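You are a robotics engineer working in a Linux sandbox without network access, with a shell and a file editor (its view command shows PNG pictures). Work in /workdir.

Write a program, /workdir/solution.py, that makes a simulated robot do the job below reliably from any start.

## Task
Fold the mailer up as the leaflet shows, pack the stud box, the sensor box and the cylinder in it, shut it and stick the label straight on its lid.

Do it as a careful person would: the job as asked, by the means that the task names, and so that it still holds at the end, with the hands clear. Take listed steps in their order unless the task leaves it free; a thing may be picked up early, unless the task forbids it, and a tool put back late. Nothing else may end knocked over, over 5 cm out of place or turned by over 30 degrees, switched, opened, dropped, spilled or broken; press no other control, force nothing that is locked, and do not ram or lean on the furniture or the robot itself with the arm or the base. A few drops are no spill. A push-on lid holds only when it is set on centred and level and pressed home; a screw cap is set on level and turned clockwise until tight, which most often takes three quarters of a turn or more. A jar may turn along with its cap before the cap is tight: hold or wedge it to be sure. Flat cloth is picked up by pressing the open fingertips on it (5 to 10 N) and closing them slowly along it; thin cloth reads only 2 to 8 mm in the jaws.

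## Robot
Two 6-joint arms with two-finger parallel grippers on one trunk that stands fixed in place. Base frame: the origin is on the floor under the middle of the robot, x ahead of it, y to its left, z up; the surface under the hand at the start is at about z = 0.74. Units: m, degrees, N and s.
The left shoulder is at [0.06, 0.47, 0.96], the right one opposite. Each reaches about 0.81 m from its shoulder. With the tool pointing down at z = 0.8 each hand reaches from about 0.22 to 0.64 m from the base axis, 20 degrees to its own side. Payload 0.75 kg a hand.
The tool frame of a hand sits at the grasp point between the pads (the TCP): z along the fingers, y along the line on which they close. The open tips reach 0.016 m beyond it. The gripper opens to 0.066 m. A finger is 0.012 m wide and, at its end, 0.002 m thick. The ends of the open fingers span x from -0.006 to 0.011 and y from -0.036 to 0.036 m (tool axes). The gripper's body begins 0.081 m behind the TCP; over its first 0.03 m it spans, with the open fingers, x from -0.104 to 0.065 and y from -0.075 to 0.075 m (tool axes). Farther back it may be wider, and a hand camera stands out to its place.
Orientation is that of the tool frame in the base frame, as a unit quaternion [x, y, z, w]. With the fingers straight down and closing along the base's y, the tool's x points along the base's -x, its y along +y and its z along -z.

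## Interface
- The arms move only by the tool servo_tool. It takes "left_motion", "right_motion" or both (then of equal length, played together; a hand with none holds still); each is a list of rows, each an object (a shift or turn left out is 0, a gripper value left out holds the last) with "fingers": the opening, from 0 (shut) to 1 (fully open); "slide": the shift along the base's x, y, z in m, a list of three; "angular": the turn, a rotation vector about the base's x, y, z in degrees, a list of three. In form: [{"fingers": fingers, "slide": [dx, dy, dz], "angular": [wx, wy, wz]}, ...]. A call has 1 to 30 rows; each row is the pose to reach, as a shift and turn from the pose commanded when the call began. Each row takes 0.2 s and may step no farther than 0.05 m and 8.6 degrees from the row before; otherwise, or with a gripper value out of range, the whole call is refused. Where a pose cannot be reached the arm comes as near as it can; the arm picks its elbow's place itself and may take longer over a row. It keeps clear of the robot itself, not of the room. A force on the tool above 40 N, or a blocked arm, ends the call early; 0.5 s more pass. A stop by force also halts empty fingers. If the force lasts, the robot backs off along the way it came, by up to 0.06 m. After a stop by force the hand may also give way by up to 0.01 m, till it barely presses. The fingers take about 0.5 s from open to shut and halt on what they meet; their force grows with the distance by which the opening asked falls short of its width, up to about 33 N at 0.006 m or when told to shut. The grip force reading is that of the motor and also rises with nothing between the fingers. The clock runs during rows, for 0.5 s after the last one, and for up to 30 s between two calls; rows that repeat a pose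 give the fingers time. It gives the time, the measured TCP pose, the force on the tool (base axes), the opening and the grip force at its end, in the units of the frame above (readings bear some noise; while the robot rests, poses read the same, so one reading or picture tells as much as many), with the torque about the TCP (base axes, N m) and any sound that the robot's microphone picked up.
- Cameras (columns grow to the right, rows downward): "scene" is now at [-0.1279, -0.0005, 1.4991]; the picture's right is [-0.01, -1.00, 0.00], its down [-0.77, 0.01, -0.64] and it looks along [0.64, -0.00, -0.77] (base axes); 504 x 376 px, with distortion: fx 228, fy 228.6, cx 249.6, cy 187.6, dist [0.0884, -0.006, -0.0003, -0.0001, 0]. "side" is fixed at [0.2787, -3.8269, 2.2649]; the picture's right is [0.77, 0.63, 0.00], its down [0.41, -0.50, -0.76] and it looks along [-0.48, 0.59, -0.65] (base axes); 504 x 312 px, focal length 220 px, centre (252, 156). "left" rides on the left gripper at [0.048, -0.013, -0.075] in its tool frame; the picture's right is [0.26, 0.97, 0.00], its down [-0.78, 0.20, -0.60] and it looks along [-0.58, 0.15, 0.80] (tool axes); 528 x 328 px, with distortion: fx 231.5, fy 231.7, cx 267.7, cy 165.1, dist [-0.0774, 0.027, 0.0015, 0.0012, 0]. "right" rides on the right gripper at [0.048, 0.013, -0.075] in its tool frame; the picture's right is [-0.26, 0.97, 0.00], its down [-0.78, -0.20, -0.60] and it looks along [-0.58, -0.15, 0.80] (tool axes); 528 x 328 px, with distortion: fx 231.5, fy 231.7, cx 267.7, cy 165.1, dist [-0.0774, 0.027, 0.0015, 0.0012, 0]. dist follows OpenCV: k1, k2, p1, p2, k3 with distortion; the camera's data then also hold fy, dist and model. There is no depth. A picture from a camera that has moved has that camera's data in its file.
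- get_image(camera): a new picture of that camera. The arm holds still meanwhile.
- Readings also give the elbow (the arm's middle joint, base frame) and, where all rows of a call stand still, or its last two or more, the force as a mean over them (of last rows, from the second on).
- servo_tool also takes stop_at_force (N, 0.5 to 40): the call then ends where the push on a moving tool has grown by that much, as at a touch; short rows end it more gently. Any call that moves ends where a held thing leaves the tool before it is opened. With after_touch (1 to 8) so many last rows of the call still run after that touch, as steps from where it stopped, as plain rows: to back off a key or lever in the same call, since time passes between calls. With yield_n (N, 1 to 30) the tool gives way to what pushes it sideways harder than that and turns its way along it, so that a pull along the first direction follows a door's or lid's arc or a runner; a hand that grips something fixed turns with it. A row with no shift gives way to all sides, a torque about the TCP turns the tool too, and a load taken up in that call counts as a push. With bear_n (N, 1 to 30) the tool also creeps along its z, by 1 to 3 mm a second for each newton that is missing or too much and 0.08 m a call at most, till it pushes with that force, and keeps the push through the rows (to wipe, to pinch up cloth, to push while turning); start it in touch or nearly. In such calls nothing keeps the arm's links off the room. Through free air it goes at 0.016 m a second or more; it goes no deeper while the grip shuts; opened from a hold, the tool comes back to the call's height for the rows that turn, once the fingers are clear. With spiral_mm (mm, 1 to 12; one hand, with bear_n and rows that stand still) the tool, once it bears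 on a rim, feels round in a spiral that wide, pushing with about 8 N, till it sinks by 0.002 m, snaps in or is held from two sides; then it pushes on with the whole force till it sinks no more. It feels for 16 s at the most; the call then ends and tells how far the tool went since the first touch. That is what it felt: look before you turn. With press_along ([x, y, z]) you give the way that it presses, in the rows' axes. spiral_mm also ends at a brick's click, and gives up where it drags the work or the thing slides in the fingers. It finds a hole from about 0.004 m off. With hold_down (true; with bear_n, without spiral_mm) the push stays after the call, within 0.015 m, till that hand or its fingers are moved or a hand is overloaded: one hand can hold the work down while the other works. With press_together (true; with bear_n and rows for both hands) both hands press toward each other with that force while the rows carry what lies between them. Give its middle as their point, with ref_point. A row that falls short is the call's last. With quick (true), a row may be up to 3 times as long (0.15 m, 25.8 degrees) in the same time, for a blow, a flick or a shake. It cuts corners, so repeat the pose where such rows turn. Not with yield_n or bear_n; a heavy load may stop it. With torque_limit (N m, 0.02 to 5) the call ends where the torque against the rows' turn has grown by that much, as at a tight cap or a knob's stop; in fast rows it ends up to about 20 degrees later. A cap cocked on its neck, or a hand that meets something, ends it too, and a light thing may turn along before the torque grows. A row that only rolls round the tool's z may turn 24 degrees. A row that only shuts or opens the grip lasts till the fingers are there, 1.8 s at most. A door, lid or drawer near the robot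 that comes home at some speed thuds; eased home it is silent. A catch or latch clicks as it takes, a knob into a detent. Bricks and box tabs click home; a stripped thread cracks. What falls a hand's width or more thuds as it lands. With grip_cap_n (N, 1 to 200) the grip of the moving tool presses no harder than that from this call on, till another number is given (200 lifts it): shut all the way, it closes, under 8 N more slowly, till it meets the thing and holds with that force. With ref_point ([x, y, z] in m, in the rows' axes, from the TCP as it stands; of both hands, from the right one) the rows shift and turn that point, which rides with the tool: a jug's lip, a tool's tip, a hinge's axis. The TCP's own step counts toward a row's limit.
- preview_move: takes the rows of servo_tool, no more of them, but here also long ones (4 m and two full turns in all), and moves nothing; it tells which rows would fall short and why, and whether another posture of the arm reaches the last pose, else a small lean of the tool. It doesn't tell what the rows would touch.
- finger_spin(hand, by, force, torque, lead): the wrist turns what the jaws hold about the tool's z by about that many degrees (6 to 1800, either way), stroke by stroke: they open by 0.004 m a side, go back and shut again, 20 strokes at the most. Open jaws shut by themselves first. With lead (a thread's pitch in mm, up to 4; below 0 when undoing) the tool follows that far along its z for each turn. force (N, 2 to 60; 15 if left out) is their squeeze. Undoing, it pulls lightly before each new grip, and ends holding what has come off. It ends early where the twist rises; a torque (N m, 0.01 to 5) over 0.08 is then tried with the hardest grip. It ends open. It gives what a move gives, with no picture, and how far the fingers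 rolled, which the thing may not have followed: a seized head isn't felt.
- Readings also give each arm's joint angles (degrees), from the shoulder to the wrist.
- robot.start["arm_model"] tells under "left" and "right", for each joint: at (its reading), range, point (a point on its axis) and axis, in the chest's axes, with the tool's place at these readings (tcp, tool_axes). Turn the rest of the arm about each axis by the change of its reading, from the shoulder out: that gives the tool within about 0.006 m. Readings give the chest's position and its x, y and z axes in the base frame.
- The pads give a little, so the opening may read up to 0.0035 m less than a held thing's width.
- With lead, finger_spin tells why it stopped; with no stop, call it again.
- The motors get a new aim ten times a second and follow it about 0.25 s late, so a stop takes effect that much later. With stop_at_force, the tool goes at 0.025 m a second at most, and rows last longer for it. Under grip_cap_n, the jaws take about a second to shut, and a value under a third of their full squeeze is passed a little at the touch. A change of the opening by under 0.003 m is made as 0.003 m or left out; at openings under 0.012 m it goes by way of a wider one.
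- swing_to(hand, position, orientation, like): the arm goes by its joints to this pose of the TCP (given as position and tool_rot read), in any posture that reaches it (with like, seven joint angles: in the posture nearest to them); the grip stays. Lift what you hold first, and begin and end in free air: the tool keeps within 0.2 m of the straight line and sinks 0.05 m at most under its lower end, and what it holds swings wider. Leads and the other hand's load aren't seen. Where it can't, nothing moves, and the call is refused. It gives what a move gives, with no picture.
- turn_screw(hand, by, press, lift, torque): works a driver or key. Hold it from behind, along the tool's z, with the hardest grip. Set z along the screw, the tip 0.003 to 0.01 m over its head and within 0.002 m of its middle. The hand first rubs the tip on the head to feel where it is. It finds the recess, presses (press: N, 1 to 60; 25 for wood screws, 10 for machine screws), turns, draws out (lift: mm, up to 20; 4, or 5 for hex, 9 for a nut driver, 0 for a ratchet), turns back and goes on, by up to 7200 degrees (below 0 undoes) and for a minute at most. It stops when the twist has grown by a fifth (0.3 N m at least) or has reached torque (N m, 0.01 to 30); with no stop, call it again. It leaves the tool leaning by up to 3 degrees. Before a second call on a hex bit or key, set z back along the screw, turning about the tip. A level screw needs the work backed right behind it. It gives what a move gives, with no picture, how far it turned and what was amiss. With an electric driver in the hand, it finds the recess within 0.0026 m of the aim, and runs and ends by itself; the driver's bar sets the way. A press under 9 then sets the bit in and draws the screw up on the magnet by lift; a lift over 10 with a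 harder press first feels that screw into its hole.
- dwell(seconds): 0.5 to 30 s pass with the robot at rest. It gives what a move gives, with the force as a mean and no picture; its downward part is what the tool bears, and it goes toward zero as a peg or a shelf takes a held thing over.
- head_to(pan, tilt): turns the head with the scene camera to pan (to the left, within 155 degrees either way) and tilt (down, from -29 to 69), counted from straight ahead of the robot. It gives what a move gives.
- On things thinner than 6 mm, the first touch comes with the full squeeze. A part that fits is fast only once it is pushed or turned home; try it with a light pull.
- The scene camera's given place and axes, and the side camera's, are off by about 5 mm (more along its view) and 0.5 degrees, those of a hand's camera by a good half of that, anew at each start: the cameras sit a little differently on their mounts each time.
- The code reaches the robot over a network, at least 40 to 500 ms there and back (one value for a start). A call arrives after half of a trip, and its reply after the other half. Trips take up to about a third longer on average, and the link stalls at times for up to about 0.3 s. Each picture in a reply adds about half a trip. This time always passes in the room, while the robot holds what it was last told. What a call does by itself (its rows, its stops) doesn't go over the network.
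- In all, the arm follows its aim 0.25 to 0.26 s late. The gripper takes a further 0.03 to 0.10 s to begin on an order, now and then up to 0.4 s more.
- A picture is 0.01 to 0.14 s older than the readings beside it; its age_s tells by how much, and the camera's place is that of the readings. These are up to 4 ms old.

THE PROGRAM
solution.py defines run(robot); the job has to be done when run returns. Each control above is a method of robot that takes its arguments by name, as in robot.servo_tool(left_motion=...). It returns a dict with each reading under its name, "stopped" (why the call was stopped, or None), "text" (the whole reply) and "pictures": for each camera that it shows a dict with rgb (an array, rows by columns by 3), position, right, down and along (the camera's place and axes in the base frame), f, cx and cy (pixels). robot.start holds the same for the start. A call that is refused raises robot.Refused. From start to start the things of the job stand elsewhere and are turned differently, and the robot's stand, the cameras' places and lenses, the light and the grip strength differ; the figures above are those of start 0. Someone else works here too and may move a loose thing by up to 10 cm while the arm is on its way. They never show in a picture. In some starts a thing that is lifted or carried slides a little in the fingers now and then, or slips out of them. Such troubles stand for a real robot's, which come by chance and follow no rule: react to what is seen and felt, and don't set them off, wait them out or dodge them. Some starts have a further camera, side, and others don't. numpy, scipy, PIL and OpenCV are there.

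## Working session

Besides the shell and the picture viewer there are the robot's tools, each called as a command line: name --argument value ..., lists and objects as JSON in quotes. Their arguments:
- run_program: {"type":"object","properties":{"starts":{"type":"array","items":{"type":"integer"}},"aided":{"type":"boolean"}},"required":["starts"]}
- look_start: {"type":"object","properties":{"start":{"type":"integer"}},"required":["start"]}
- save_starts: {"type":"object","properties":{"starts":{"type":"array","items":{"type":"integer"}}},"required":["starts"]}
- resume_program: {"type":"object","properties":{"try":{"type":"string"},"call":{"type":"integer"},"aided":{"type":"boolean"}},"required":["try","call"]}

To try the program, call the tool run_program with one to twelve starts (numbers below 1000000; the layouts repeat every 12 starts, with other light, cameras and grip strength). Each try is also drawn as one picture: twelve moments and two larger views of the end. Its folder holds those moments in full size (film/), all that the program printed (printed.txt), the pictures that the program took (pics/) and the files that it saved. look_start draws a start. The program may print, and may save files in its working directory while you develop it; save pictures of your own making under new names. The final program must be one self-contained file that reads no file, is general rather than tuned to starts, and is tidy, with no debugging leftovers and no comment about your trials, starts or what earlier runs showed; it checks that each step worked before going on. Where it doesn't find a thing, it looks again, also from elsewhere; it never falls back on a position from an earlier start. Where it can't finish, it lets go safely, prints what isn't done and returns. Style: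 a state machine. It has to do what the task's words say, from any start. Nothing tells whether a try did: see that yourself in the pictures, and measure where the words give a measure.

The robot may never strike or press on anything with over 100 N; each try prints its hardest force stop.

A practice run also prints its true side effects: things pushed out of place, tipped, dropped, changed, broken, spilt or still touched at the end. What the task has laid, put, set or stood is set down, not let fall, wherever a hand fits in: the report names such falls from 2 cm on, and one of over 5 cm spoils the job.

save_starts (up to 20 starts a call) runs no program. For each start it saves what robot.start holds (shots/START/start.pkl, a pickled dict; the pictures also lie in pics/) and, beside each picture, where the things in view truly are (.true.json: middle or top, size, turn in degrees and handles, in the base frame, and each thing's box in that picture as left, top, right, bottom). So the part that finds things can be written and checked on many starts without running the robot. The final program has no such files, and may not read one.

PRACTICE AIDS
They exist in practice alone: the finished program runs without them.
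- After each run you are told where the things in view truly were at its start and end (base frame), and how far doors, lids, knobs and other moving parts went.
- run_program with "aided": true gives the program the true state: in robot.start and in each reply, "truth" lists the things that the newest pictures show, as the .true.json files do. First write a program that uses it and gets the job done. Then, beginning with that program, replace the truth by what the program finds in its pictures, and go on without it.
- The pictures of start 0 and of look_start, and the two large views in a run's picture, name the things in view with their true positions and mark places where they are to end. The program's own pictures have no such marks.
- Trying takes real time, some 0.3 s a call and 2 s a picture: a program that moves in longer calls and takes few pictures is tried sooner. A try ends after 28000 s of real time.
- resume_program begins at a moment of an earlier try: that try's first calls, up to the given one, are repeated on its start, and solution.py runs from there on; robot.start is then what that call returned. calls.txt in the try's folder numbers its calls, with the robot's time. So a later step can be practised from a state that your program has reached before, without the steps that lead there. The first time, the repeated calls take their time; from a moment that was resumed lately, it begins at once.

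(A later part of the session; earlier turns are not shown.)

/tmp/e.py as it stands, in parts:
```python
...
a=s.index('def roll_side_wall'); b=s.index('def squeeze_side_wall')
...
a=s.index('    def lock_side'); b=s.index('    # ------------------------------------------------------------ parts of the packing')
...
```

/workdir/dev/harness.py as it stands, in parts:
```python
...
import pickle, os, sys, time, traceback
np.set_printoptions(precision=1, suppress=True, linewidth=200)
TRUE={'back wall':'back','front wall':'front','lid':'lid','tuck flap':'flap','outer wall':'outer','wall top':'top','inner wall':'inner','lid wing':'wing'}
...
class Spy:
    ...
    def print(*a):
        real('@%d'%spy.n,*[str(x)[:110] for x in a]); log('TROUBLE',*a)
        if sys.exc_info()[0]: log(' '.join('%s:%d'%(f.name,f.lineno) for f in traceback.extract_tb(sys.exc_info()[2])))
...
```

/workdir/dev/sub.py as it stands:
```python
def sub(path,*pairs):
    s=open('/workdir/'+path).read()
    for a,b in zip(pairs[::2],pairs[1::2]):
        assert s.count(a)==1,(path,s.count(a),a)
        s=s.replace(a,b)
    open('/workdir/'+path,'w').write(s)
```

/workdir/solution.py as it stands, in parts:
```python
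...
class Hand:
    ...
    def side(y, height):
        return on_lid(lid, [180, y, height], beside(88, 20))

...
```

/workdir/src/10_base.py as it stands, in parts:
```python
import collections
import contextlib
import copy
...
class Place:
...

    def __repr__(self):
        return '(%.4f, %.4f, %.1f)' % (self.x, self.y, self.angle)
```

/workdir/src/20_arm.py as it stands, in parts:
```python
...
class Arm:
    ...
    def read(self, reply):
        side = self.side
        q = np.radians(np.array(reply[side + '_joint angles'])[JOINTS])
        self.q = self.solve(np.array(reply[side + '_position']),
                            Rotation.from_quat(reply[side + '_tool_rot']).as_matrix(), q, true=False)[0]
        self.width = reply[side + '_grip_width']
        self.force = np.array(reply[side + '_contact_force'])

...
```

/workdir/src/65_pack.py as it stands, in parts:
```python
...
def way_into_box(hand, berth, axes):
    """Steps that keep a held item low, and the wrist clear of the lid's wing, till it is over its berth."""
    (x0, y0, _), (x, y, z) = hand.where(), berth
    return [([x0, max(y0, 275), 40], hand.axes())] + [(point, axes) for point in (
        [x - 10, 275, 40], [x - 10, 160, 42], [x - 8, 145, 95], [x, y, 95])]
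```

```bash
cd /workdir; cat src/60_fold.py src/70_shut.py
```

```text
# ---------------------------------------------------------------- folding the end walls

AHEAD = np.array([1.0, 0.0])
BACK_FOOT = np.array([56.5, 86, CARD / 2])        # points on the creases of the flat blank
LID_HINGE = np.array([119.5, 100, CARD / 2])
FRONT_FOOT = np.array([-56.5, -52, CARD / 2])


def strut(outward, angles, push, lift):
    """The loads with which a fingertip carries a caught edge round its crease."""
    return np.array([polar(NO_LOAD, outward, -push, a) + polar(NO_LOAD, outward, lift, a + 90) for a in angles])


def lift_lid(hand):
    """Catches the flat lid at its corner and bends it up, so that it stays clear of the bench."""
    edge, outward, axes = np.array([218.5, 101]), unit([163, 58]), rot('z', 30) @ attitude(-90, 9, 12)
    at, angles = pad(axes, outward, 38), range(4, 77, 4)
    hand.lift_edge(edge, outward, axes, 38, [(polar(LID_HINGE, AHEAD, 97, a), rot('y', -0.2 * a) @ axes) for a in angles],
                   strut(AHEAD, angles, 8, 2) - [0, 2.5, 0])
    hand.go(*[(polar(LID_HINGE + [0, y, 0], AHEAD, r, a), rot('y', -15) @ axes) for r, a, y in ((99, 68, 1), (135, 68, 7))],
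            at=at, load=[NO_LOAD] * 5)


def lid_axes(angle, steep=65, tilt=0):
    """Tool axes for a finger on either face of the lid, which stands at an angle to the bench."""
    return rot('y', -angle) @ rot('z', -steep) @ rot('x', tilt) @ pointing([0, -1, 0], [-1, 0, 0])


def at_lid(back, lid, x=204, y=86, lift=0, twist=0, **slant):
    return on_panel('lid', {'back': back, 'lid': lid}, x, y, lift), lid_axes(back + lid - twist, **slant)


def pinch_lid(hand, back, lid):
    """Slips one finger under the lifted lid's corner and takes that corner by its faces."""
    low, raised = {'steep': 35, 'tilt': np.interp(back + lid, [35, 70], [30, 10])}, max(back, 15)
    hand.travel(*at_lid(back, lid, 235, 165, 70, **low), 66)
    hand.go(at_lid(back, lid, 230, 150, 10, **low), at_lid(back, lid, 205, 105, 10, **low),
            at_lid(raised - 7, 67 - raised, 205, 100, 25, steep=45, tilt=15), at_lid(raised, 77 - raised, 203, 86, 15))
    hand.grip(0, rows=5)


def raise_back_wall(hand):
    """Pulls the pinched lid taut and tips it back, so that the wall under it swings up and over."""
    hand.go(*[(polar(BACK_FOOT, AHEAD, radius, angle), lid_axes(slope)) for angle, radius, slope in
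              ((62, 148, 72), (66, 162, 60), (69, 162, 48), (72, 159, 42), (76, 152, 40), (82, 140, 42))], speed=60)


def crease_back_wall(hand):
    """Bends the wall as far as its ears allow, so that it stays nearly upright."""
    hand.go(at_lid(138, -72), speed=80)
    hand.go(at_lid(150, -84), speed=80, load=[0, 0, -10])
    hand.hands.dwell(10)
    hand.go(at_lid(138, -78), speed=80, load=NO_LOAD)
    hand.go(at_lid(120, -68), at_lid(102, -54), at_lid(88, -44), speed=80)
    hand.grip(45)
    hand.go(at_lid(88, -44, 210, 170))


def lift_front_wall(hand):
    """Catches the rim of the flat front wall and bends it up, so that it stays clear of the bench."""
    axes, angles = attitude(-92, -10, 4), range(4, 85, 4)
    at = pad(axes, -AHEAD, 42)
    hand.lift_edge([-119.5, -52], -AHEAD, axes, 42, [(polar(FRONT_FOOT, -AHEAD, 61, a), axes) for a in angles],
                   strut(-AHEAD, angles, 11, 3))
    hand.go(*[(polar(FRONT_FOOT, -AHEAD, r, a), axes) for r, a in ((61, 70), (62, 52), (74, 38), (90, 50))], at=at, load=[NO_LOAD] * 5)


def push_front_wall(hand):
    """Bends the lifted front wall as far as its ears allow, with a fingertip that goes round its crease."""
    def touch(radius, angle):
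        axes = attitude(*[np.interp(angle, [20, 100], ends) for ends in ((-90, -70), (-11, -32), (12, 15))])
        opening = np.interp(angle, [40, 110], [62, 18])
        return polar(FRONT_FOOT - [0, 20, 0], -AHEAD, radius, angle) + axes @ (TIP - pad(axes, -AHEAD, opening)) / MM, axes, opening

    def sweep(*steps, push=0.0):
        hand.sweep(*[touch(*step) for step in steps], speed=80, load=strut(-AHEAD, [a for _, a in steps], 0, push))

    hand.travel(*touch(90, 45))
    sweep((90, 35), (76, 12), (60, 20))
    sweep(*[(55, a) for a in range(30, 135, 12)], push=2.5)
    sweep((55, 138), (55, 146), (55, 151), push=11)
    hand.hands.dwell(10)
    sweep((55, 140), (55, 120), (58, 90), (62, 60), (85, 60), (110, 70))


# ---------------------------------------------------------------- folding the side walls

SIDE_FOOT = np.array([0, 98.2, CARD / 2])
SIDE_RIDGE = np.array([0, 168.1, CARD / 2])


def on_inner_wall(outer, rolled, depth):
    """A point on the far face of the left inner wall, `depth` from its crease; `rolled` is both upper creases' sum."""
    top = min(0.7 * rolled, 90)
    return on_panel('left inner', {'left outer': outer, 'left top': top, 'left inner': rolled - top}, 0, 168.1 + depth, -2)


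def fold_ear(hand, end, wall, wall_pushed):
    """Bends an ear far inward with the shut fingers, so that it stays in."""
    s, name = (1 if end == 'back' else -1), 'left %s ear' % end

    def touch(angle):
        folds = {end: np.interp(angle, [-20, 50, 120], [wall, *wall_pushed]), name: angle}
        return (on_panel(name, folds, s * 90, 135, -5),
                attitude(-90, np.interp(angle, [60, 150], [0, -8 * s]), np.interp(angle, [0, 60], [30 + 5 * s, 35])))

    point, axes = touch(-42)
    hand.travel(point + [0, 35, 30], axes, 0)
    hand.go((point + [0, 22, 0], axes), (point, axes))
    hand.go(*[touch(a) for a in (-20, 0, 20, 40, 60, 75, 90, 105, 120, 130, 140, 152)], speed=80)
    hand.hands.dwell(3)
    point, axes = touch(65)
    hand.go(*[touch(a) for a in (130, 110, 90, 70)], (point + [0, 40, 25], axes), (point + [0, 45, 50], axes))


def astride(lean=0):
    """Tool axes for a finger on either side of a side wall, with the wrist leaning outward and away from the lid."""
    return rot('y', -12) @ attitude(0, 0, lean)


def upright_end_wall(hand, end, wall, ear):
    """Takes an end wall by its folded ear and presses that ear down on the floor, which stands the wall upright."""
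    s, name = (1 if end == 'back' else -1), 'left %s ear' % end

    def at_ear(wall, ear, rise=0):
        axes = rot('y', s * (90 - wall) - 13 * (1 + s)) @ DOWN
        return on_panel(name, {end: wall, name: ear}, s * 88, 128) - rise * axes[:, 2], axes

    hand.travel(*at_ear(wall, ear, 50), 36)
    hand.settle()
    hand.go(at_ear(wall, ear))
    hand.sweep((*at_ear(wall, 90), 0), speed=5)
    hand.grip(0)
    if hand.opening() < 1:
        raise Trouble('the %s ear could not be gripped' % end)
    hand.go(at_ear((wall + 91) / 2, 90), at_ear(91, 90), speed=20, load=[NO_LOAD, [0, 0, -10]])


def lift_inner_wall(hand):
    """Catches the rim of a flat inner wall and bends it up, so that it stays clear of the bench.

    The crease is bent no farther than it has to be: a soft one would later take the bend that is meant for the top strip."""
    axes, centre, angles, more = attitude(0, 0, 11), SIDE_RIDGE - [0, 1.5, 0], range(4, 69, 4), range(72, 89, 4)
    at = pad(axes, OUTWARD, 42)
    found = hand.lift_edge([0, 230], OUTWARD, axes, 42, [(polar(centre, OUTWARD, 60.5, a), axes) for a in angles],
                           strut(OUTWARD, angles, 8, 2))
    if hand.arm.miss()[2] < -2.5 * MM:        # the rim has slipped past the fingertip, so the wall lags
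        hand.go(*[(polar(centre + found, OUTWARD, 60.5, a), axes) for a in more], at=at, speed=50, load=strut(OUTWARD, more, 8, 2))
    hand.go(*[(polar(centre, OUTWARD, r, a), axes) for r, a in ((62, 65), (66, 50), (85, 48))], at=at, load=[NO_LOAD] * 5)


def holding_inner_wall(outer):
    """Where the inner wall is held while the outer wall stands at an angle."""
    return polar(polar(SIDE_FOOT, OUTWARD, 69.5, outer), OUTWARD, 35, 65 + outer / 3.6), astride(25 - outer / 3.6)


def pinch_inner_wall(hand, outer, rolled):
    """Takes the lifted inner wall by its faces."""
    ridge, (held, axes) = polar(SIDE_FOOT, OUTWARD, 69.5, outer), holding_inner_wall(outer)
    point = polar(ridge, OUTWARD, 35, outer + rolled + 6)
    opening = max(2 * abs((polar(ridge, OUTWARD, 62, outer + rolled) - point) @ axes[:, 1]) + 18, 44)
    hand.travel(point - 55 * axes[:, 2], axes, opening)
    hand.settle()
    hand.go((point, axes))
    hand.sweep((held, axes, 0), speed=15)
    hand.grip(0)


def crease_side_wall(hand):
    """Stands the side up by the pinched inner wall, then clamps the top strip and bends the crease under it."""
    hand.go(*map(holding_inner_wall, range(10, 91, 10)), speed=70)
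    if hand.lag() > 20:
        hand.go(*map(holding_inner_wall, (60, 30, 0)), speed=70)
        raise Trouble('the %s side is caught on an ear' % hand.side)
    hand.grip(0, cap=4)
    hand.go(([0, 98, 65], astride()), speed=40, load=[[0, 0, -6]] * 6)
    hand.relax()
    hand.grip(12)
    hand.go(([0, 98, 63.5], astride()), speed=20)
    hand.settle()
    hand.grip(0)
    hand.go(*[(polar(SIDE_FOOT, OUTWARD, 63, a), astride(lean)) for a, lean in
              ((75, -3), (60, -6), (45, -9), (30, -12), (12, -15), (30, -12), (45, -9), (60, -6), (75, -3), (88, 0),
               (70, 5), (50, 10))], speed=70)
    hand.grip(44)
    hand.back_off(85)


def rolling(outer, rolled, depth, lean, opening=None):
    """One fingertip on the inner wall's far face; unless an opening is given, the other one backs the outer wall."""
    axes, inner, face = astride(lean), on_inner_wall(outer, rolled, depth), polar(NO_LOAD, OUTWARD, 1, outer - 90)
    opening = (4.5 - (inner - SIDE_FOOT) @ face) / (axes[:, 1] @ face) if opening is None else opening
    return inner + axes[:, 1] * opening / 2, axes, opening


def raise_side_wall(hand, outer, rolled):
    """Pushes a creased side up against the ears, and its top strip over them."""
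    steps = ((45, 50, 16, 30, 20), (60, 54, 15, 30, 24), (75, 58, 14, 30, 30), (88, 64, 13, 30, 34), (90, 80, 13, 30, 32))
    if rolled > 75:
        steps = ((outer, rolled, 24, 60, 50), (outer, rolled, 24, 60), (outer / 2 + 45, rolled, 20, 46))
    point, axes, opening = rolling(*steps[0])
    hand.travel(point + [0, 45, 60], axes, opening)
    hand.go((point + [0, 40, 0], axes))
    hand.sweep(*[rolling(*step) for step in steps], rolling(90, max(rolled, 95), 13, 30))


def ease_back_wall(hand):
    """Lets the held back wall lean out a little, so that the top strip can pass down inside it."""
    hand.relax()
    turn = rot('y', 5.5)
    hand.go((BACK_FOOT + turn @ (hand.where() - BACK_FOOT), turn @ hand.axes()), speed=10)


def roll_side_wall(hand):
    """Pushes the inner wall over and down, close to its crease so that the top strip turns as well."""
    hand.sweep(*[rolling(90, *step) for step in ((120, 14, 28), (135, 16, 22), (145, 26, 12), (150, 42, 0))], speed=30)


def squeeze_side_wall(hand):
    """Squeezes the double wall low down, which brings its tabs over their slots."""
    hand.sweep(([0, 83, 17], astride(), 36), speed=30)
    hand.sweep(([0, 95, 17], astride(), 0), speed=12)


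def nip_side_wall(hand):
    """Lets the double wall go and nips it again higher up, which is often enough to send its tabs home."""
    hand.grip(30)
    hand.go(([0, 95, 28], astride()))
    hand.settle()
    hand.grip(0, rows=5)


def wipe_side_wall(hand, squeeze=6):
    """Strokes the nipped double wall downward, bearing on its inner face, which draws the tabs into their slots."""
    hand.grip(0, cap=squeeze)
    hand.go(([0, 97.5, 8], astride()), speed=20, load=[[0, 2, -squeeze], [0, 3, -1.7 * squeeze]])
    hand.relax()


def leave_side_wall(hand):
    hand.grip(30)
    hand.go(([0, 95, 85], astride()))


def seat_side_wall(hand, force=15):
    """From above the double wall: presses on its top, with the fingertips across it."""
    axes = attitude(-90, 0, -2)
    hand.go(([0, 93, 82], axes), opening=20)
    hand.settle()
    hand.go(([0, 93, 66], axes), speed=30)
    hand.press([0, 0, -force])
    hand.let_go([0, 0, 40])


def hold_side_wall(hand):
    """Takes a double wall by its faces."""
    hand.travel([0, 95, 100], astride(), 34)
    hand.go(([0, 95, 36], astride()))
    hand.settle()
    hand.grip(0, rows=5)


# ---------------------------------------------------------------- shutting the lid

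def on_lid(lid, point, axes):
    """A point and tool axes that are given on the flat blank, as they are with the lid at an angle."""
    R, t = panel_frames({'back': 90, 'lid': lid})['lid']
    return R @ point + t, R @ axes


def beside(lean, tilt, yaw=0):
    """Tool axes on the flat blank: the wrist leans outward, then swings toward the flap."""
    return rot('x', -lean) @ attitude(yaw, tilt)


WING_CREASE = np.array([185, 87, CARD / 2])
FLAP_CREASE = np.array([229.5, 55, CARD / 2])


def flap_pose(lid, flap, out=0):
    axes = rot('y', -flap) @ beside(90, 12 - flap / 12, 180)
    return on_lid(lid, polar(FLAP_CREASE, [1, 0], 40, flap) - out * axes[:, 2], axes)


def wedge(lid, flap, span=40, out=0):
    """Fingers astride the edge between lid and flap, from the side. Touching both at span from it, they set the flap's angle."""
    axes, half = rot('y', 90 - flap / 2) @ beside(90, np.interp(lid, [-45, 20], [6, 22]), 180), np.radians(90 - flap / 2)
    point = polar([229.5, 62, CARD / 2], [1, 0], span * np.cos(half) - 5, 90 + flap / 2) - out * axes[:, 2]
    return (*on_lid(lid, point, axes), min(2 * span * np.sin(half) + CARD / np.cos(half), 66))


def open_lid(hand, lid, flap):
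    """Takes a half-shut lid by its flap and bends it far back, so that it stays open."""
    hand.travel(*flap_pose(lid, flap, 100), 40)
    hand.go(flap_pose(lid, flap))
    hand.grip(0, rows=5)
    if hand.opening() > 1:
        hand.go(*[flap_pose(angle, 70) for angle in [*np.linspace(lid, -88, 9)[1:], -70, -50, -30]])
    hand.grip(30)
    hand.back_off(100)


def fold_flap(hand, lid, flap):
    """Takes the tuck flap from the side and bends it far over."""
    hand.travel(*flap_pose(lid, flap, 100), 60 - flap / 3)
    hand.go(flap_pose(lid, flap))
    hand.grip(0, rows=5)
    if hand.opening() > 1:
        hand.go(*[flap_pose(lid, angle) for angle in [*np.linspace(flap, 138, 7)[1:], 110, 75]])
    hand.grip(30)
    hand.back_off(100)


def bend_wings(hand, lid):
    """Takes flat wings by their faces and bends them till they stay half up."""
    def wing(angle, radius=20, lean=None):
        return on_lid(lid, polar(WING_CREASE, OUTWARD, radius, angle), beside(90 - angle if lean is None else lean, 75 + lid))

    hand.travel(*wing(20, 130, 65), 60)
    hand.go(wing(10, 70, 65), wing(20, 22, 65), speed=100)
    hand.grip(0, rows=5)
    hand.go(*[wing(angle) for angle in (40, 60, 82, 60, 45)], speed=100)
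    hand.grip(40)
    hand.go(wing(45, 100), speed=100)


def squeeze_wings(hand, lid):
    """Squeezes half-raised wings flat onto the lid; they spring back to upright."""
    def side(y, height):
        return on_lid(lid, [180, y, height], beside(88, 20))

    def over(angle):
        _, y, height = polar(WING_CREASE, OUTWARD, 38, angle)
        height = max(height + 1, 4)
        return (*side(y, (height - 3) / 2), height + 3)

    hand.travel(*side(175, 15), 32)
    hand.go(side(140, 10), speed=100)
    hand.sweep(*[over(angle) for angle in (45, 60, 90, 110, 130, 145, 160)], (*side(48, 3), 0))
    hand.hands.dwell(1)
    hand.grip(66, rows=5)
    hand.go(side(58, 29), side(185, 29), speed=100)


def swing_lid(hand, lid, flap):
    """Brings the lid over, with the flap held in."""
    hand.travel(*wedge(lid - 2, flap, 30, 100)[:2], 66)
    hand.go(wedge(lid - 2, flap, 30)[:2])
    angles = np.linspace(lid, np.clip(lid + 55, 20, 45), 5)
    hand.sweep(wedge(lid, 75, 36), *map(wedge, angles[1:], (84, 94, 108, 120)), speed=100, load=[0, 0, -3])
    hand.settle()


def tuck_flap(hand):
    """Lowers the lid till the flap's rim is behind the front wall; if the rim lands on that wall, bends it farther."""
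    for held in (122, 131):
        hand.sweep(wedge(45, held), wedge(54, held), wedge(63, held - 2, 38), wedge(71, 112, 28), speed=80,
                   load=[[0, 0, -3]] * 3 + [NO_LOAD])
        if hand.lag() < 11:
            return
    hand.sweep(wedge(45, 112))
    raise Trouble('the flap does not go in')


def on_lid_top(lid):
    return on_lid(lid, [205, 25, -1], DOWN)[0], attitude(-90, 0, 25)
```

```bash
cd /workdir; cat src/*.py > /tmp/final.py; python3 - <<'EOF'
import ast,re,collections
s=open('/tmp/final.py').read(); t=ast.parse(s)
names=[]
for n in ast.walk(t):
    if isinstance(n,(ast.FunctionDef,ast.ClassDef)): names.append(n.name)
for n in t.body:
    if isinstance(n,ast.Assign):
        for x in ast.walk(n.targets[0]):
            if isinstance(x,ast.Name): names.append(x.id)
for n in set(names):
    if len(re.findall(r'\b%s\b'%n,s))<2: print('unused',n)
print(max(map(len,s.split('\n'))), sum(len(l)>130 for l in s.split('\n')))
# unused args/locals
for f in ast.walk(t):
    if isinstance(f,ast.FunctionDef):
        loads={x.id for x in ast.walk(f) if isinstance(x,ast.Name) and isinstance(x.ctx,ast.Load)}
        st={x.id for x in ast.walk(f) if isinstance(x,ast.Name) and isinstance(x.ctx,ast.Store)}|{a.arg for a in f.args.args}
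        u=st-loads-{'_','self'}
        if u: print(f.name,u)
EOF
python3 -m pyflakes /tmp/final.py 2>&1 | head
```

```text
unused left_side
unused make_room
unused right_side
unused right_ears
unused take_label
unused front_wall
unused run
unused square_up
unused left_lock
unused move_box
unused press_label
unused right_lock
unused __repr__
unused move_up
unused lay_label
unused __getitem__
unused back_wall
135 6
way_into_box {'z'}
python3.13: No module named pyflakes
```

```bash
cd /workdir; cat > /tmp/p.py <<'EOF'
exec(open('/workdir/dev/sub.py').read())
sub('src/10_base.py',
'''
    def __repr__(self):
        return '(%.4f, %.4f, %.1f)' % (self.x, self.y, self.angle)
''','',
'''import collections
''','''"""Folds a roll-end mailer, packs three items in it, shuts it and sticks the label on its lid.

The arms and cameras are first calibrated on the flat blank. From then on a model of the mailer (its place and the angle
of each fold) is fitted to the pictures after every step, and the hands are moved in the mailer's own frame: in mm, with
X toward the lid and Y toward the hand's side. The state machine is the class Job, at the end of the file.
"""
import collections
''')
sub('src/65_pack.py','(x0, y0, _), (x, y, z) =','(x0, y0, _), (x, y, _) =')
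EOF
python3 /tmp/p.py; sed -i "s/^np.set_printoptions(precision=1, suppress=True, linewidth=200)/&\nPlace.__repr__ = lambda self: '(%.4f, %.4f, %.1f)' % (self.x, self.y, self.angle)/" dev/harness.py; cat dev/lib.py | head -20; cat build.sh; python3 dev/dry.py all 2; cat src/*.py > solution.py; python3 -c "import solution"; cp solution.py old/final_v1.py
```

```text
import glob,pickle,json,sys
for f in sorted(glob.glob('/workdir/src/*.py')): exec(compile(open(f).read(),f,'exec'))
np.set_printoptions(precision=1, suppress=True, linewidth=200)
def start(n): return pickle.load(open('/workdir/shots/%d/start.pkl'%n,'rb'))
def truth(n,cam='scene'):
    d=json.load(open('/workdir/shots/%d/pics/000_%s.true.json'%(n,cam)))
    return {t['name']:t for t in [v for v in d.values() if isinstance(v,list)][0]}
#!/bin/bash
cd /workdir; cat src/*.py dev/harness.py "$1" > solution.py && python3 -c "import ast;ast.parse(open('solution.py').read())"
2 27 t=886
```

run_program --starts '[168,169,170,171,172,173,174,175,176,177,178,179]' --aided false

```text
start 168: the program ran to its end; ended at 1267 s after 671 calls; force stops 0; side effects: none; picture: runs/101_start168/film.png
truly, at the start (base frame, m): mailer middle [0.329, 0.059, 0.741], turned -108.0 degrees; stud box middle [0.405, 0.331, 0.749], turned 165.0 degrees; mailer inside top [0.333, 0.058, 0.743], turned -108.0 degrees; sensor box middle [0.588, 0.24, 0.748], turned -63.0 degrees; cylinder middle [0.439, 0.439, 0.748], turned 104.0 degrees; label middle [0.444, -0.253, 0.815], turned -125.0 degrees; mailer right back ear middle [0.374, -0.082, 0.741], turned to 0.0 degrees (shut 90.0, open 0.0); mailer right outer wall middle [0.289, -0.064, 0.741], turned to -0.0 degrees (shut 90.0, open 0.0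); mailer right wall top middle [0.278, -0.097, 0.741], turned to 0.0 degrees (shut 90.0, open 0.0); mailer back wall middle [0.413, 0.032, 0.741], turned to -0.0 degrees (shut 90.0, open 0.0); mailer right inner wall middle [0.267, -0.13, 0.741], turned to 0.0 degrees (shut 90.0, open 0.0); mailer right lid wing middle [0.461, -0.1, 0.741], turned to 0.0 degrees (shut 90.0, open 0.0); mailer right front ear middle [0.209, -0.028, 0.741], turned to -0.0 degrees (shut 90.0, open 0.0); mailer lid middle [0.495, 0.005, 0.741], turned to -0.0 degrees (shut 90.0, open 0.0); mailer front wall middle [0.246, 0.087, 0.741], turned to 0.0 degrees (shut 90.0, open 0.0); mailer left inner wall middle [0.391, 0.249, 0.741], turned to 0.0 degrees (shut 90.0, open 0.0)
truly, at the end (base frame, m): mailer inside top [0.363, 0.091, 0.743], turned -90.0 degrees; label middle [0.357, 0.069, 0.804], turned -90.0 degrees; mailer left wall top middle [0.359, 0.186, 0.805], turned to 88.0 degrees (shut 90.0, open 0.0); mailer left outer wall middle [0.359, 0.189, 0.773], turned to 89.6 degrees (shut 90.0, open 0.0); label feeder middle [0.48, -0.279, 0.777], turned -125.0 degrees; mailer left inner wall middle [0.359, 0.182, 0.774], turned to 91.4 degrees (shut 90.0, open 0.0); mailer left lid wing middle [0.36, 0.176, 0.779], turned to 93.8 degrees (shut 90.0, open 0.0); orange sensor plug middle [0.532, -0.573, 0.765], turned -90.0 degrees; orange sensor plug middle [0.532, -0.627, 0.765], turned -90.0 degrees; mailer lid middle [0.36, 0.091, 0.802], turned to 91.5 degrees (shut 90.0, open 0.0); mailer front wall middle [0.302, 0.09, 0.773], turned to 89.4 degrees (shut 90.0, open 0.0); mailer back wall middle [0.415, 0.091, 0.773], turned to 90.9 degrees (shut 90.0, open 0.0)
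truly, parts that move: mailer right back ear turns from 90 (shut) to 0 (open) degrees: 0 at the start, -17.7 to 140.6 on the way, 89.5 at the end; mailer right outer wall turns from 90 (shut) to 0 (open) degrees: -0 at the start, -0.3 to 90.4 on the way, 89.6 at the end; mailer right wall top turns from 90 (shut) to 0 (open) degrees: 0 at the start, -1.1 to 99.2 on the way, 90.1 at the end; mailer back wall turns from 90 (shut) to 0 (open) degrees: -0 at the start, -0 to 131.9 on the way, 90.9 at the end; mailer right inner wall turns from 90 (shut) to 0 (open) degrees: 0 at the start, -0.1 to 110.6 on the way, 89.3 at the end; mailer right lid wing turns from 90 (shut) to 0 (open) degrees: 0 at the start, -6 to 172 on the way, 93.8 at the end; mailer right front ear turns from 90 (shut) to 0 (open) degrees: -0 at the start, -35.7 to 149.1 on the way, 89.5 at the end; mailer lid turns from 90 (shut) to 0 (open) degrees: -0 at the start, -79.2 to 91.5 on the way, 91.5 at the end

start 169: the program ran to its end; ended at 1432 s after 697 calls; force stops 0; side effects: none; picture: runs/101_start169/film.png
truly, at the start (base frame, m): mailer middle [0.325, 0.04, 0.741], turned -77.0 degrees; stud box middle [0.446, 0.344, 0.749], turned 151.0 degrees; mailer inside top [0.329, 0.041, 0.743], turned -77.0 degrees; sensor box middle [0.436, 0.257, 0.748], turned -176.0 degrees; cylinder middle [0.215, 0.376, 0.748], turned -56.0 degrees; label middle [0.409, -0.29, 0.815], turned -105.0 degrees; mailer right outer wall middle [0.355, -0.087, 0.741], turned to -0.0 degrees (shut 90.0, open 0.0); mailer right wall top middle [0.363, -0.121, 0.741], turned to 0.0 degrees (shut 90.0, open 0.0); mailer right back ear middle [0.437, -0.057, 0.741], turned to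 0.0 degrees (shut 90.0, open 0.0); mailer right front ear middle [0.268, -0.097, 0.741], turned to -0.0 degrees (shut 90.0, open 0.0); mailer right inner wall middle [0.37, -0.154, 0.741], turned to 0.0 degrees (shut 90.0, open 0.0); mailer back wall middle [0.411, 0.06, 0.741], turned to -0.0 degrees (shut 90.0, open 0.0); mailer front wall middle [0.239, 0.019, 0.741], turned to 0.0 degrees (shut 90.0, open 0.0); mailer right lid wing middle [0.52, -0.028, 0.741], turned to 0.0 degrees (shut 90.0, open 0.0); mailer lid middle [0.495, 0.08, 0.741], turned to -0.0 degrees (shut 90.0, open 0.0); mailer left outer wall middle [0.295, 0.166, 0.741], turned to -0.0 degrees (shut 90.0, open 0.0)
truly, at the end (base frame, m): mailer middle [0.359, 0.084, 0.741], turned -89.0 degrees; mailer inside top [0.363, 0.084, 0.743], turned -89.0 degrees; label middle [0.356, 0.062, 0.804], turned -89.0 degrees; label feeder middle [0.452, -0.301, 0.777], turned -105.0 degrees; mailer left wall top middle [0.358, 0.179, 0.805], turned to 90.4 degrees (shut 90.0, open 0.0); mailer left outer wall middle [0.358, 0.182, 0.773], turned to 89.6 degrees (shut 90.0, open 0.0); mailer left inner wall middle [0.358, 0.175, 0.773], turned to 89.0 degrees (shut 90.0, open 0.0); mailer left lid wing middle [0.359, 0.17, 0.779], turned to 91.3 degrees (shut 90.0, open 0.0); orange sensor plug middle [0.481, -0.673, 0.765], turned -90.0 degrees; mailer lid middle [0.359, 0.084, 0.802], turned to 91.4 degrees (shut 90.0, open 0.0); mailer front wall middle [0.302, 0.083, 0.773], turned to 89.4 degrees (shut 90.0, open 0.0); yellow sensor lead middle [0.567, -0.6, 0.754]; orange sensor plug middle [0.481, -0.727, 0.765], turned -90.0 degrees; mailer back wall middle [0.414, 0.084, 0.773], turned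 to 91.0 degrees (shut 90.0, open 0.0)
truly, parts that move: mailer right outer wall turns from 90 (shut) to 0 (open) degrees: -0 at the start, -0.3 to 90.4 on the way, 89.6 at the end; mailer right wall top turns from 90 (shut) to 0 (open) degrees: 0 at the start, -3.7 to 99 on the way, 90.1 at the end; mailer right back ear turns from 90 (shut) to 0 (open) degrees: 0 at the start, -27 to 139.7 on the way, 89.5 at the end; mailer right front ear turns from 90 (shut) to 0 (open) degrees: -0 at the start, -36.1 to 150.2 on the way, 89.5 at the end; mailer right inner wall turns from 90 (shut) to 0 (open) degrees: 0 at the start, -0.1 to 109.2 on the way, 89.2 at the end; mailer back wall turns from 90 (shut) to 0 (open) degrees: -0 at the start, -0 to 129.5 on the way, 91 at the end; mailer front wall turns from 90 (shut) to 0 (open) degrees: 0 at the start, 0 to 150.4 on the way, 89.4 at the end; mailer right lid wing turns from 90 (shut) to 0 (open) degrees: 0 at the start, -2.1 to 172 on the way, 91.2 at the end
pack: a move was cut short (out of reach)

start 170: the program ran to its end; ended at 1360 s after 695 calls; force stops 0; side effects: none; picture: runs/101_start170/film.png
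truly, at the start (base frame, m): mailer middle [0.291, 0.009, 0.741], turned -95.0 degrees; stud box middle [0.233, 0.347, 0.749], turned -79.0 degrees; mailer inside top [0.295, 0.008, 0.743], turned -95.0 degrees; sensor box middle [0.373, 0.317, 0.748], turned -90.0 degrees; cylinder middle [0.52, 0.319, 0.748], turned 50.0 degrees; label middle [0.449, -0.286, 0.815], turned -99.0 degrees; mailer right back ear middle [0.366, -0.119, 0.741], turned to 0.0 degrees (shut 90.0, open 0.0); mailer back wall middle [0.379, 0.0, 0.741], turned to -0.0 degrees (shut 90.0, open 0.0); mailer right outer wall middle [0.279, -0.121, 0.741], turned to -0.0 degrees (shut 90.0, open 0.0); mailer right wall top middle [0.276, -0.155, 0.741], turned to 0.0 degrees (shut 90.0, open 0.0); mailer right lid wing middle [0.455, -0.117, 0.741], turned to 0.0 degrees (shut 90.0, open 0.0); mailer lid middle [0.465, -0.008, 0.741], turned to -0.0 degrees (shut 90.0, open 0.0); mailer right inner wall middle [0.272, -0.189, 0.741], turned to 0.0 degrees (shut 90.0, open 0.0); mailer left inner wall middle [0.31, 0.207, 0.741], turned to 0.0 degrees (shut 90.0, open 0.0); mailer front wall middle [0.204, 0.017, 0.741], turned to 0.0 degrees (shut 90.0, open 0.0); mailer left wall top middle [0.307, 0.173, 0.741], turned to 0.0 degrees (shut 90.0, open 0.0)
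truly, at the end (base frame, m): label middle [0.353, 0.064, 0.804], turned -90.0 degrees; mailer left wall top middle [0.353, 0.181, 0.805], turned to 89.9 degrees (shut 90.0, open 0.0); mailer left outer wall middle [0.353, 0.184, 0.773], turned to 89.6 degrees (shut 90.0, open 0.0); label feeder middle [0.493, -0.294, 0.777], turned -99.0 degrees; mailer left inner wall middle [0.353, 0.177, 0.774], turned to 89.5 degrees (shut 90.0, open 0.0); mailer left lid wing middle [0.355, 0.17, 0.779], turned to 95.6 degrees (shut 90.0, open 0.0); orange sensor plug middle [0.531, -0.573, 0.765], turned -90.0 degrees; mailer lid middle [0.355, 0.086, 0.802], turned to 91.4 degrees (shut 90.0, open 0.0); mailer front wall middle [0.297, 0.085, 0.773], turned to 89.4 degrees (shut 90.0, open 0.0); mailer back wall middle [0.41, 0.086, 0.773], turned to 91.0 degrees (shut 90.0, open 0.0)
truly, parts that move: mailer right back ear turns from 90 (shut) to 0 (open) degrees: 0 at the start, -18.7 to 140.6 on the way, 89.5 at the end; mailer back wall turns from 90 (shut) to 0 (open) degrees: -0 at the start, -0 to 131.7 on the way, 91 at the end; mailer right outer wall turns from 90 (shut) to 0 (open) degrees: -0 at the start, -0.1 to 90.4 on the way, 89.6 at the end; mailer right wall top turns from 90 (shut) to 0 (open) degrees: 0 at the start, -3.7 to 99.1 on the way, 90.1 at the end; mailer right lid wing turns from 90 (shut) to 0 (open) degrees: 0 at the start, -3.1 to 172 on the way, 95.4 at the end; mailer lid turns from 90 (shut) to 0 (open) degrees: -0 at the start, -81.3 to 91.4 on the way, 91.4 at the end; mailer right inner wall turns from 90 (shut) to 0 (open) degrees: 0 at the start, 0 to 110.5 on the way, 89.3 at the end; mailer left inner wall turns from 90 (shut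) to 0 (open) degrees: 0 at the start, -1 to 109.7 on the way, 89.5 at the end

start 171: the program ran to its end; ended at 1400 s after 669 calls; force stops 0; side effects: none; picture: runs/101_start171/film.png
truly, at the start (base frame, m): mailer middle [0.295, 0.027, 0.741], turned -82.0 degrees; stud box middle [0.332, 0.475, 0.749], turned 17.0 degrees; mailer inside top [0.299, 0.028, 0.743], turned -82.0 degrees; sensor box middle [0.39, 0.316, 0.748], turned 6.0 degrees; cylinder middle [0.604, 0.239, 0.748], turned -170.0 degrees; label middle [0.482, -0.27, 0.815], turned -108.0 degrees; mailer left lid wing middle [0.452, 0.162, 0.741], turned to 0.0 degrees (shut 90.0, open 0.0); mailer front wall middle [0.208, 0.014, 0.741], turned to 0.0 degrees (shut 90.0, open 0.0); mailer right outer wall middle [0.314, -0.101, 0.741], turned to -0.0 degrees (shut 90.0, open 0.0); mailer back wall middle [0.382, 0.04, 0.741], turned to -0.0 degrees (shut 90.0, open 0.0); mailer left inner wall middle [0.266, 0.224, 0.741], turned to 0.0 degrees (shut 90.0, open 0.0); mailer left back ear middle [0.363, 0.159, 0.741], turned to 0.0 degrees (shut 90.0, open 0.0); mailer right front ear middle [0.227, -0.104, 0.741], turned to -0.0 degrees (shut 90.0, open 0.0); mailer right back ear middle [0.398, -0.079, 0.741], turned to 0.0 degrees (shut 90.0, open 0.0); mailer right wall top middle [0.319, -0.136, 0.741], turned to 0.0 degrees (shut 90.0, open 0.0); mailer left wall top middle [0.271, 0.19, 0.741], turned to 0.0 degrees (shut 90.0, open 0.0)
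truly, at the end (base frame, m): mailer middle [0.36, 0.077, 0.741], turned -90.0 degrees; mailer inside top [0.364, 0.077, 0.743], turned -90.0 degrees; label middle [0.36, 0.057, 0.804], turned -90.0 degrees; mailer left wall top middle [0.36, 0.172, 0.805], turned to 89.5 degrees (shut 90.0, open 0.0); mailer left outer wall middle [0.36, 0.175, 0.773], turned to 89.6 degrees (shut 90.0, open 0.0); mailer left lid wing middle [0.361, 0.162, 0.779], turned to 93.4 degrees (shut 90.0, open 0.0); label feeder middle [0.525, -0.283, 0.777], turned -108.0 degrees; orange sensor plug middle [0.531, -0.573, 0.765], turned -90.0 degrees; mailer lid middle [0.361, 0.077, 0.802], turned to 91.5 degrees (shut 90.0, open 0.0); mailer front wall middle [0.303, 0.076, 0.773], turned to 89.4 degrees (shut 90.0, open 0.0); mailer back wall middle [0.416, 0.077, 0.773], turned to 90.9 degrees (shut 90.0, open 0.0)
truly, parts that move: mailer left lid wing turns from 90 (shut) to 0 (open) degrees: 0 at the start, -19.5 to 172 on the way, 93.4 at the end; mailer front wall turns from 90 (shut) to 0 (open) degrees: 0 at the start, 0 to 150.3 on the way, 89.4 at the end; mailer right outer wall turns from 90 (shut) to 0 (open) degrees: -0 at the start, -0 to 90.4 on the way, 89.6 at the end; mailer back wall turns from 90 (shut) to 0 (open) degrees: -0 at the start, -0 to 131.1 on the way, 90.9 at the end; mailer left inner wall turns from 90 (shut) to 0 (open) degrees: 0 at the start, -2.3 to 108.7 on the way, 89.8 at the end; mailer left back ear turns from 90 (shut) to 0 (open) degrees: 0 at the start, -29.3 to 144.3 on the way, 89.5 at the end; mailer right front ear turns from 90 (shut) to 0 (open) degrees: -0 at the start, -35.7 to 148.9 on the way, 89.5 at the end; mailer right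 back ear turns from 90 (shut) to 0 (open) degrees: 0 at the start, -29.3 to 137.3 on the way, 89.5 at the end

start 172: the program ran to its end; ended at 1253 s after 698 calls; force stops 0; side effects: none; picture: runs/101_start172/film.png
truly, at the start (base frame, m): mailer middle [0.293, 0.146, 0.741], turned -59.0 degrees; stud box middle [0.257, 0.369, 0.749], turned -54.0 degrees; mailer inside top [0.296, 0.148, 0.743], turned -59.0 degrees; sensor box middle [0.321, 0.484, 0.748], turned 52.0 degrees; cylinder middle [0.541, 0.376, 0.748], turned -81.0 degrees; label middle [0.262, -0.262, 0.815], turned -103.0 degrees; mailer right front ear middle [0.28, -0.001, 0.741], turned to -0.0 degrees (shut 90.0, open 0.0); mailer right outer wall middle [0.359, 0.034, 0.741], turned to -0.0 degrees (shut 90.0, open 0.0); mailer right wall top middle [0.377, 0.004, 0.741], turned to 0.0 degrees (shut 90.0, open 0.0); mailer front wall middle [0.217, 0.101, 0.741], turned to 0.0 degrees (shut 90.0, open 0.0); mailer right inner wall middle [0.395, -0.025, 0.741], turned to 0.0 degrees (shut 90.0, open 0.0); mailer right back ear middle [0.428, 0.087, 0.741], turned to 0.0 degrees (shut 90.0, open 0.0); mailer back wall middle [0.368, 0.191, 0.741], turned to -0.0 degrees (shut 90.0, open 0.0); mailer left back ear middle [0.306, 0.293, 0.741], turned to 0.0 degrees (shut 90.0, open 0.0); mailer left lid wing middle [0.386, 0.33, 0.741], turned to 0.0 degrees (shut 90.0, open 0.0); mailer left wall top middle [0.208, 0.288, 0.741], turned to 0.0 degrees (shut 90.0, open 0.0)
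truly, at the end (base frame, m): label middle [0.354, 0.059, 0.804], turned -87.0 degrees; label feeder middle [0.305, -0.272, 0.777], turned -103.0 degrees; mailer left wall top middle [0.356, 0.173, 0.804], turned to 91.4 degrees (shut 90.0, open 0.0); mailer left outer wall middle [0.355, 0.176, 0.773], turned to 89.6 degrees (shut 90.0, open 0.0); orange sensor plug middle [0.531, -0.523, 0.765], turned -90.0 degrees; mailer left inner wall middle [0.356, 0.169, 0.773], turned to 87.9 degrees (shut 90.0, open 0.0); mailer left lid wing middle [0.357, 0.162, 0.779], turned to 95.6 degrees (shut 90.0, open 0.0); orange sensor plug middle [0.531, -0.577, 0.765], turned -90.0 degrees; mailer lid middle [0.358, 0.077, 0.802], turned to 91.5 degrees (shut 90.0, open 0.0); mailer front wall middle [0.3, 0.076, 0.773], turned to 89.4 degrees (shut 90.0, open 0.0); yellow sensor lead middle [0.617, -0.55, 0.754]; mailer back wall middle [0.413, 0.078, 0.773], turned to 90.9 degrees (shut 90.0, open 0.0); orange sensor plug middle [0.531, -0.723, 0.765], turned -90.0 degrees
truly, parts that move: mailer right front ear turns from 90 (shut) to 0 (open) degrees: -0 at the start, -48.7 to 152.7 on the way, 89.5 at the end; mailer right outer wall turns from 90 (shut) to 0 (open) degrees: -0 at the start, -0 to 90.4 on the way, 89.6 at the end; mailer right wall top turns from 90 (shut) to 0 (open) degrees: 0 at the start, -3.4 to 98.7 on the way, 84.4 at the end; mailer front wall turns from 90 (shut) to 0 (open) degrees: 0 at the start, 0 to 153.7 on the way, 89.4 at the end; mailer right inner wall turns from 90 (shut) to 0 (open) degrees: 0 at the start, 0 to 110.3 on the way, 94.9 at the end; mailer right back ear turns from 90 (shut) to 0 (open) degrees: 0 at the start,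 -25.3 to 138.5 on the way, 89.5 at the end; mailer back wall turns from 90 (shut) to 0 (open) degrees: -0 at the start, -0 to 133 on the way, 90.9 at the end; mailer left back ear turns from 90 (shut) to 0 (open) degrees: 0 at the start, -25.3 to 144.2 on the way, 89.5 at the end
pack: a move was cut short (stopped in row 3 (left hand): the held thing left the tool; the commanded pose is now the measured one)

start 173: the program ran to its end; ended at 1301 s after 642 calls; force stops 0; side effects: none; picture: runs/101_start173/film.png
truly, at the start (base frame, m): mailer middle [0.357, 0.131, 0.741], turned -115.0 degrees; stud box middle [0.568, 0.302, 0.749], turned 151.0 degrees; mailer inside top [0.361, 0.129, 0.743], turned -115.0 degrees; sensor box middle [0.306, 0.442, 0.748], turned 177.0 degrees; cylinder middle [0.535, 0.471, 0.748], turned -60.0 degrees; label middle [0.393, -0.263, 0.815], turned -88.0 degrees; mailer right outer wall middle [0.302, 0.013, 0.741], turned to -0.0 degrees (shut 90.0, open 0.0); mailer right wall top middle [0.287, -0.018, 0.741], turned to 0.0 degrees (shut 90.0, open 0.0); mailer right front ear middle [0.228, 0.059, 0.741], turned to -0.0 degrees (shut 90.0, open 0.0); mailer right inner wall middle [0.273, -0.049, 0.741], turned to 0.0 degrees (shut 90.0, open 0.0); mailer right back ear middle [0.385, -0.014, 0.741], turned to 0.0 degrees (shut 90.0, open 0.0); mailer front wall middle [0.278, 0.168, 0.741], turned to 0.0 degrees (shut 90.0, open 0.0); mailer back wall middle [0.437, 0.094, 0.741], turned to -0.0 degrees (shut 90.0, open 0.0); mailer right lid wing middle [0.469, -0.043, 0.741], turned to 0.0 degrees (shut 90.0, open 0.0); mailer left inner wall middle [0.442, 0.311, 0.741], turned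 to 0.0 degrees (shut 90.0, open 0.0); mailer left wall top middle [0.427, 0.28, 0.741], turned to 0.0 degrees (shut 90.0, open 0.0)
truly, at the end (base frame, m): label middle [0.352, 0.054, 0.804], turned -92.0 degrees; mailer left wall top middle [0.358, 0.17, 0.805], turned to 86.1 degrees (shut 90.0, open 0.0); label feeder middle [0.438, -0.261, 0.777], turned -88.0 degrees; mailer left outer wall middle [0.358, 0.174, 0.773], turned to 89.6 degrees (shut 90.0, open 0.0); orange sensor plug middle [0.581, -0.523, 0.765], turned -90.0 degrees; mailer lid middle [0.355, 0.075, 0.802], turned to 91.5 degrees (shut 90.0, open 0.0); orange sensor plug middle [0.581, -0.577, 0.765], turned -90.0 degrees; mailer front wall middle [0.297, 0.077, 0.773], turned to 89.4 degrees (shut 90.0, open 0.0); orange sensor plug middle [0.581, -0.623, 0.765], turned -90.0 degrees; mailer back wall middle [0.41, 0.073, 0.773], turned to 90.9 degrees (shut 90.0, open 0.0)
truly, parts that move: mailer right outer wall turns from 90 (shut) to 0 (open) degrees: -0 at the start, -0 to 90.4 on the way, 89.6 at the end; mailer right wall top turns from 90 (shut) to 0 (open) degrees: 0 at the start, 0 to 99.4 on the way, 90.3 at the end; mailer right front ear turns from 90 (shut) to 0 (open) degrees: -0 at the start, -28.5 to 148.8 on the way, 89.5 at the end; mailer right inner wall turns from 90 (shut) to 0 (open) degrees: 0 at the start, 0 to 107.7 on the way, 89.1 at the end; mailer right back ear turns from 90 (shut) to 0 (open) degrees: 0 at the start, -30.4 to 136.9 on the way, 89.5 at the end; mailer front wall turns from 90 (shut) to 0 (open) degrees: 0 at the start, 0 to 148.7 on the way, 89.4 at the end; mailer back wall turns from 90 (shut) to 0 (open) degrees: -0 at the start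, -0 to 133.4 on the way, 90.9 at the end; mailer right lid wing turns from 90 (shut) to 0 (open) degrees: 0 at the start, -1.3 to 172 on the way, 95.5 at the end

start 174: the program ran to its end; ended at 1206 s after 676 calls; force stops 0; side effects: none; picture: runs/101_start174/film.png
truly, at the start (base frame, m): mailer middle [0.353, 0.106, 0.741], turned -125.0 degrees; stud box middle [0.276, 0.437, 0.749], turned -68.0 degrees; mailer inside top [0.356, 0.103, 0.743], turned -125.0 degrees; sensor box middle [0.508, 0.457, 0.748], turned -5.0 degrees; cylinder middle [0.37, 0.335, 0.748], turned 152.0 degrees; label middle [0.529, -0.3, 0.815], turned -53.0 degrees; mailer left inner wall middle [0.466, 0.269, 0.741], turned to 0.0 degrees (shut 90.0, open 0.0); mailer right outer wall middle [0.278, -0.001, 0.741], turned to -0.0 degrees (shut 90.0, open 0.0); mailer right wall top middle [0.258, -0.03, 0.741], turned to 0.0 degrees (shut 90.0, open 0.0); mailer left wall top middle [0.447, 0.241, 0.741], turned to 0.0 degrees (shut 90.0, open 0.0); mailer right inner wall middle [0.239, -0.058, 0.741], turned to 0.0 degrees (shut 90.0, open 0.0); mailer left front ear middle [0.35, 0.254, 0.741], turned to -0.0 degrees (shut 90.0, open 0.0); mailer right back ear middle [0.355, -0.042, 0.741], turned to 0.0 degrees (shut 90.0, open 0.0); mailer right front ear middle [0.213, 0.057, 0.741], turned to -0.0 degrees (shut 90.0, open 0.0); mailer left outer wall middle [0.427, 0.212, 0.741], turned to -0.0 degrees (shut 90.0, open 0.0); mailer back wall middle [0.425, 0.055, 0.741], turned to -0.0 degrees (shut 90.0, open 0.0)
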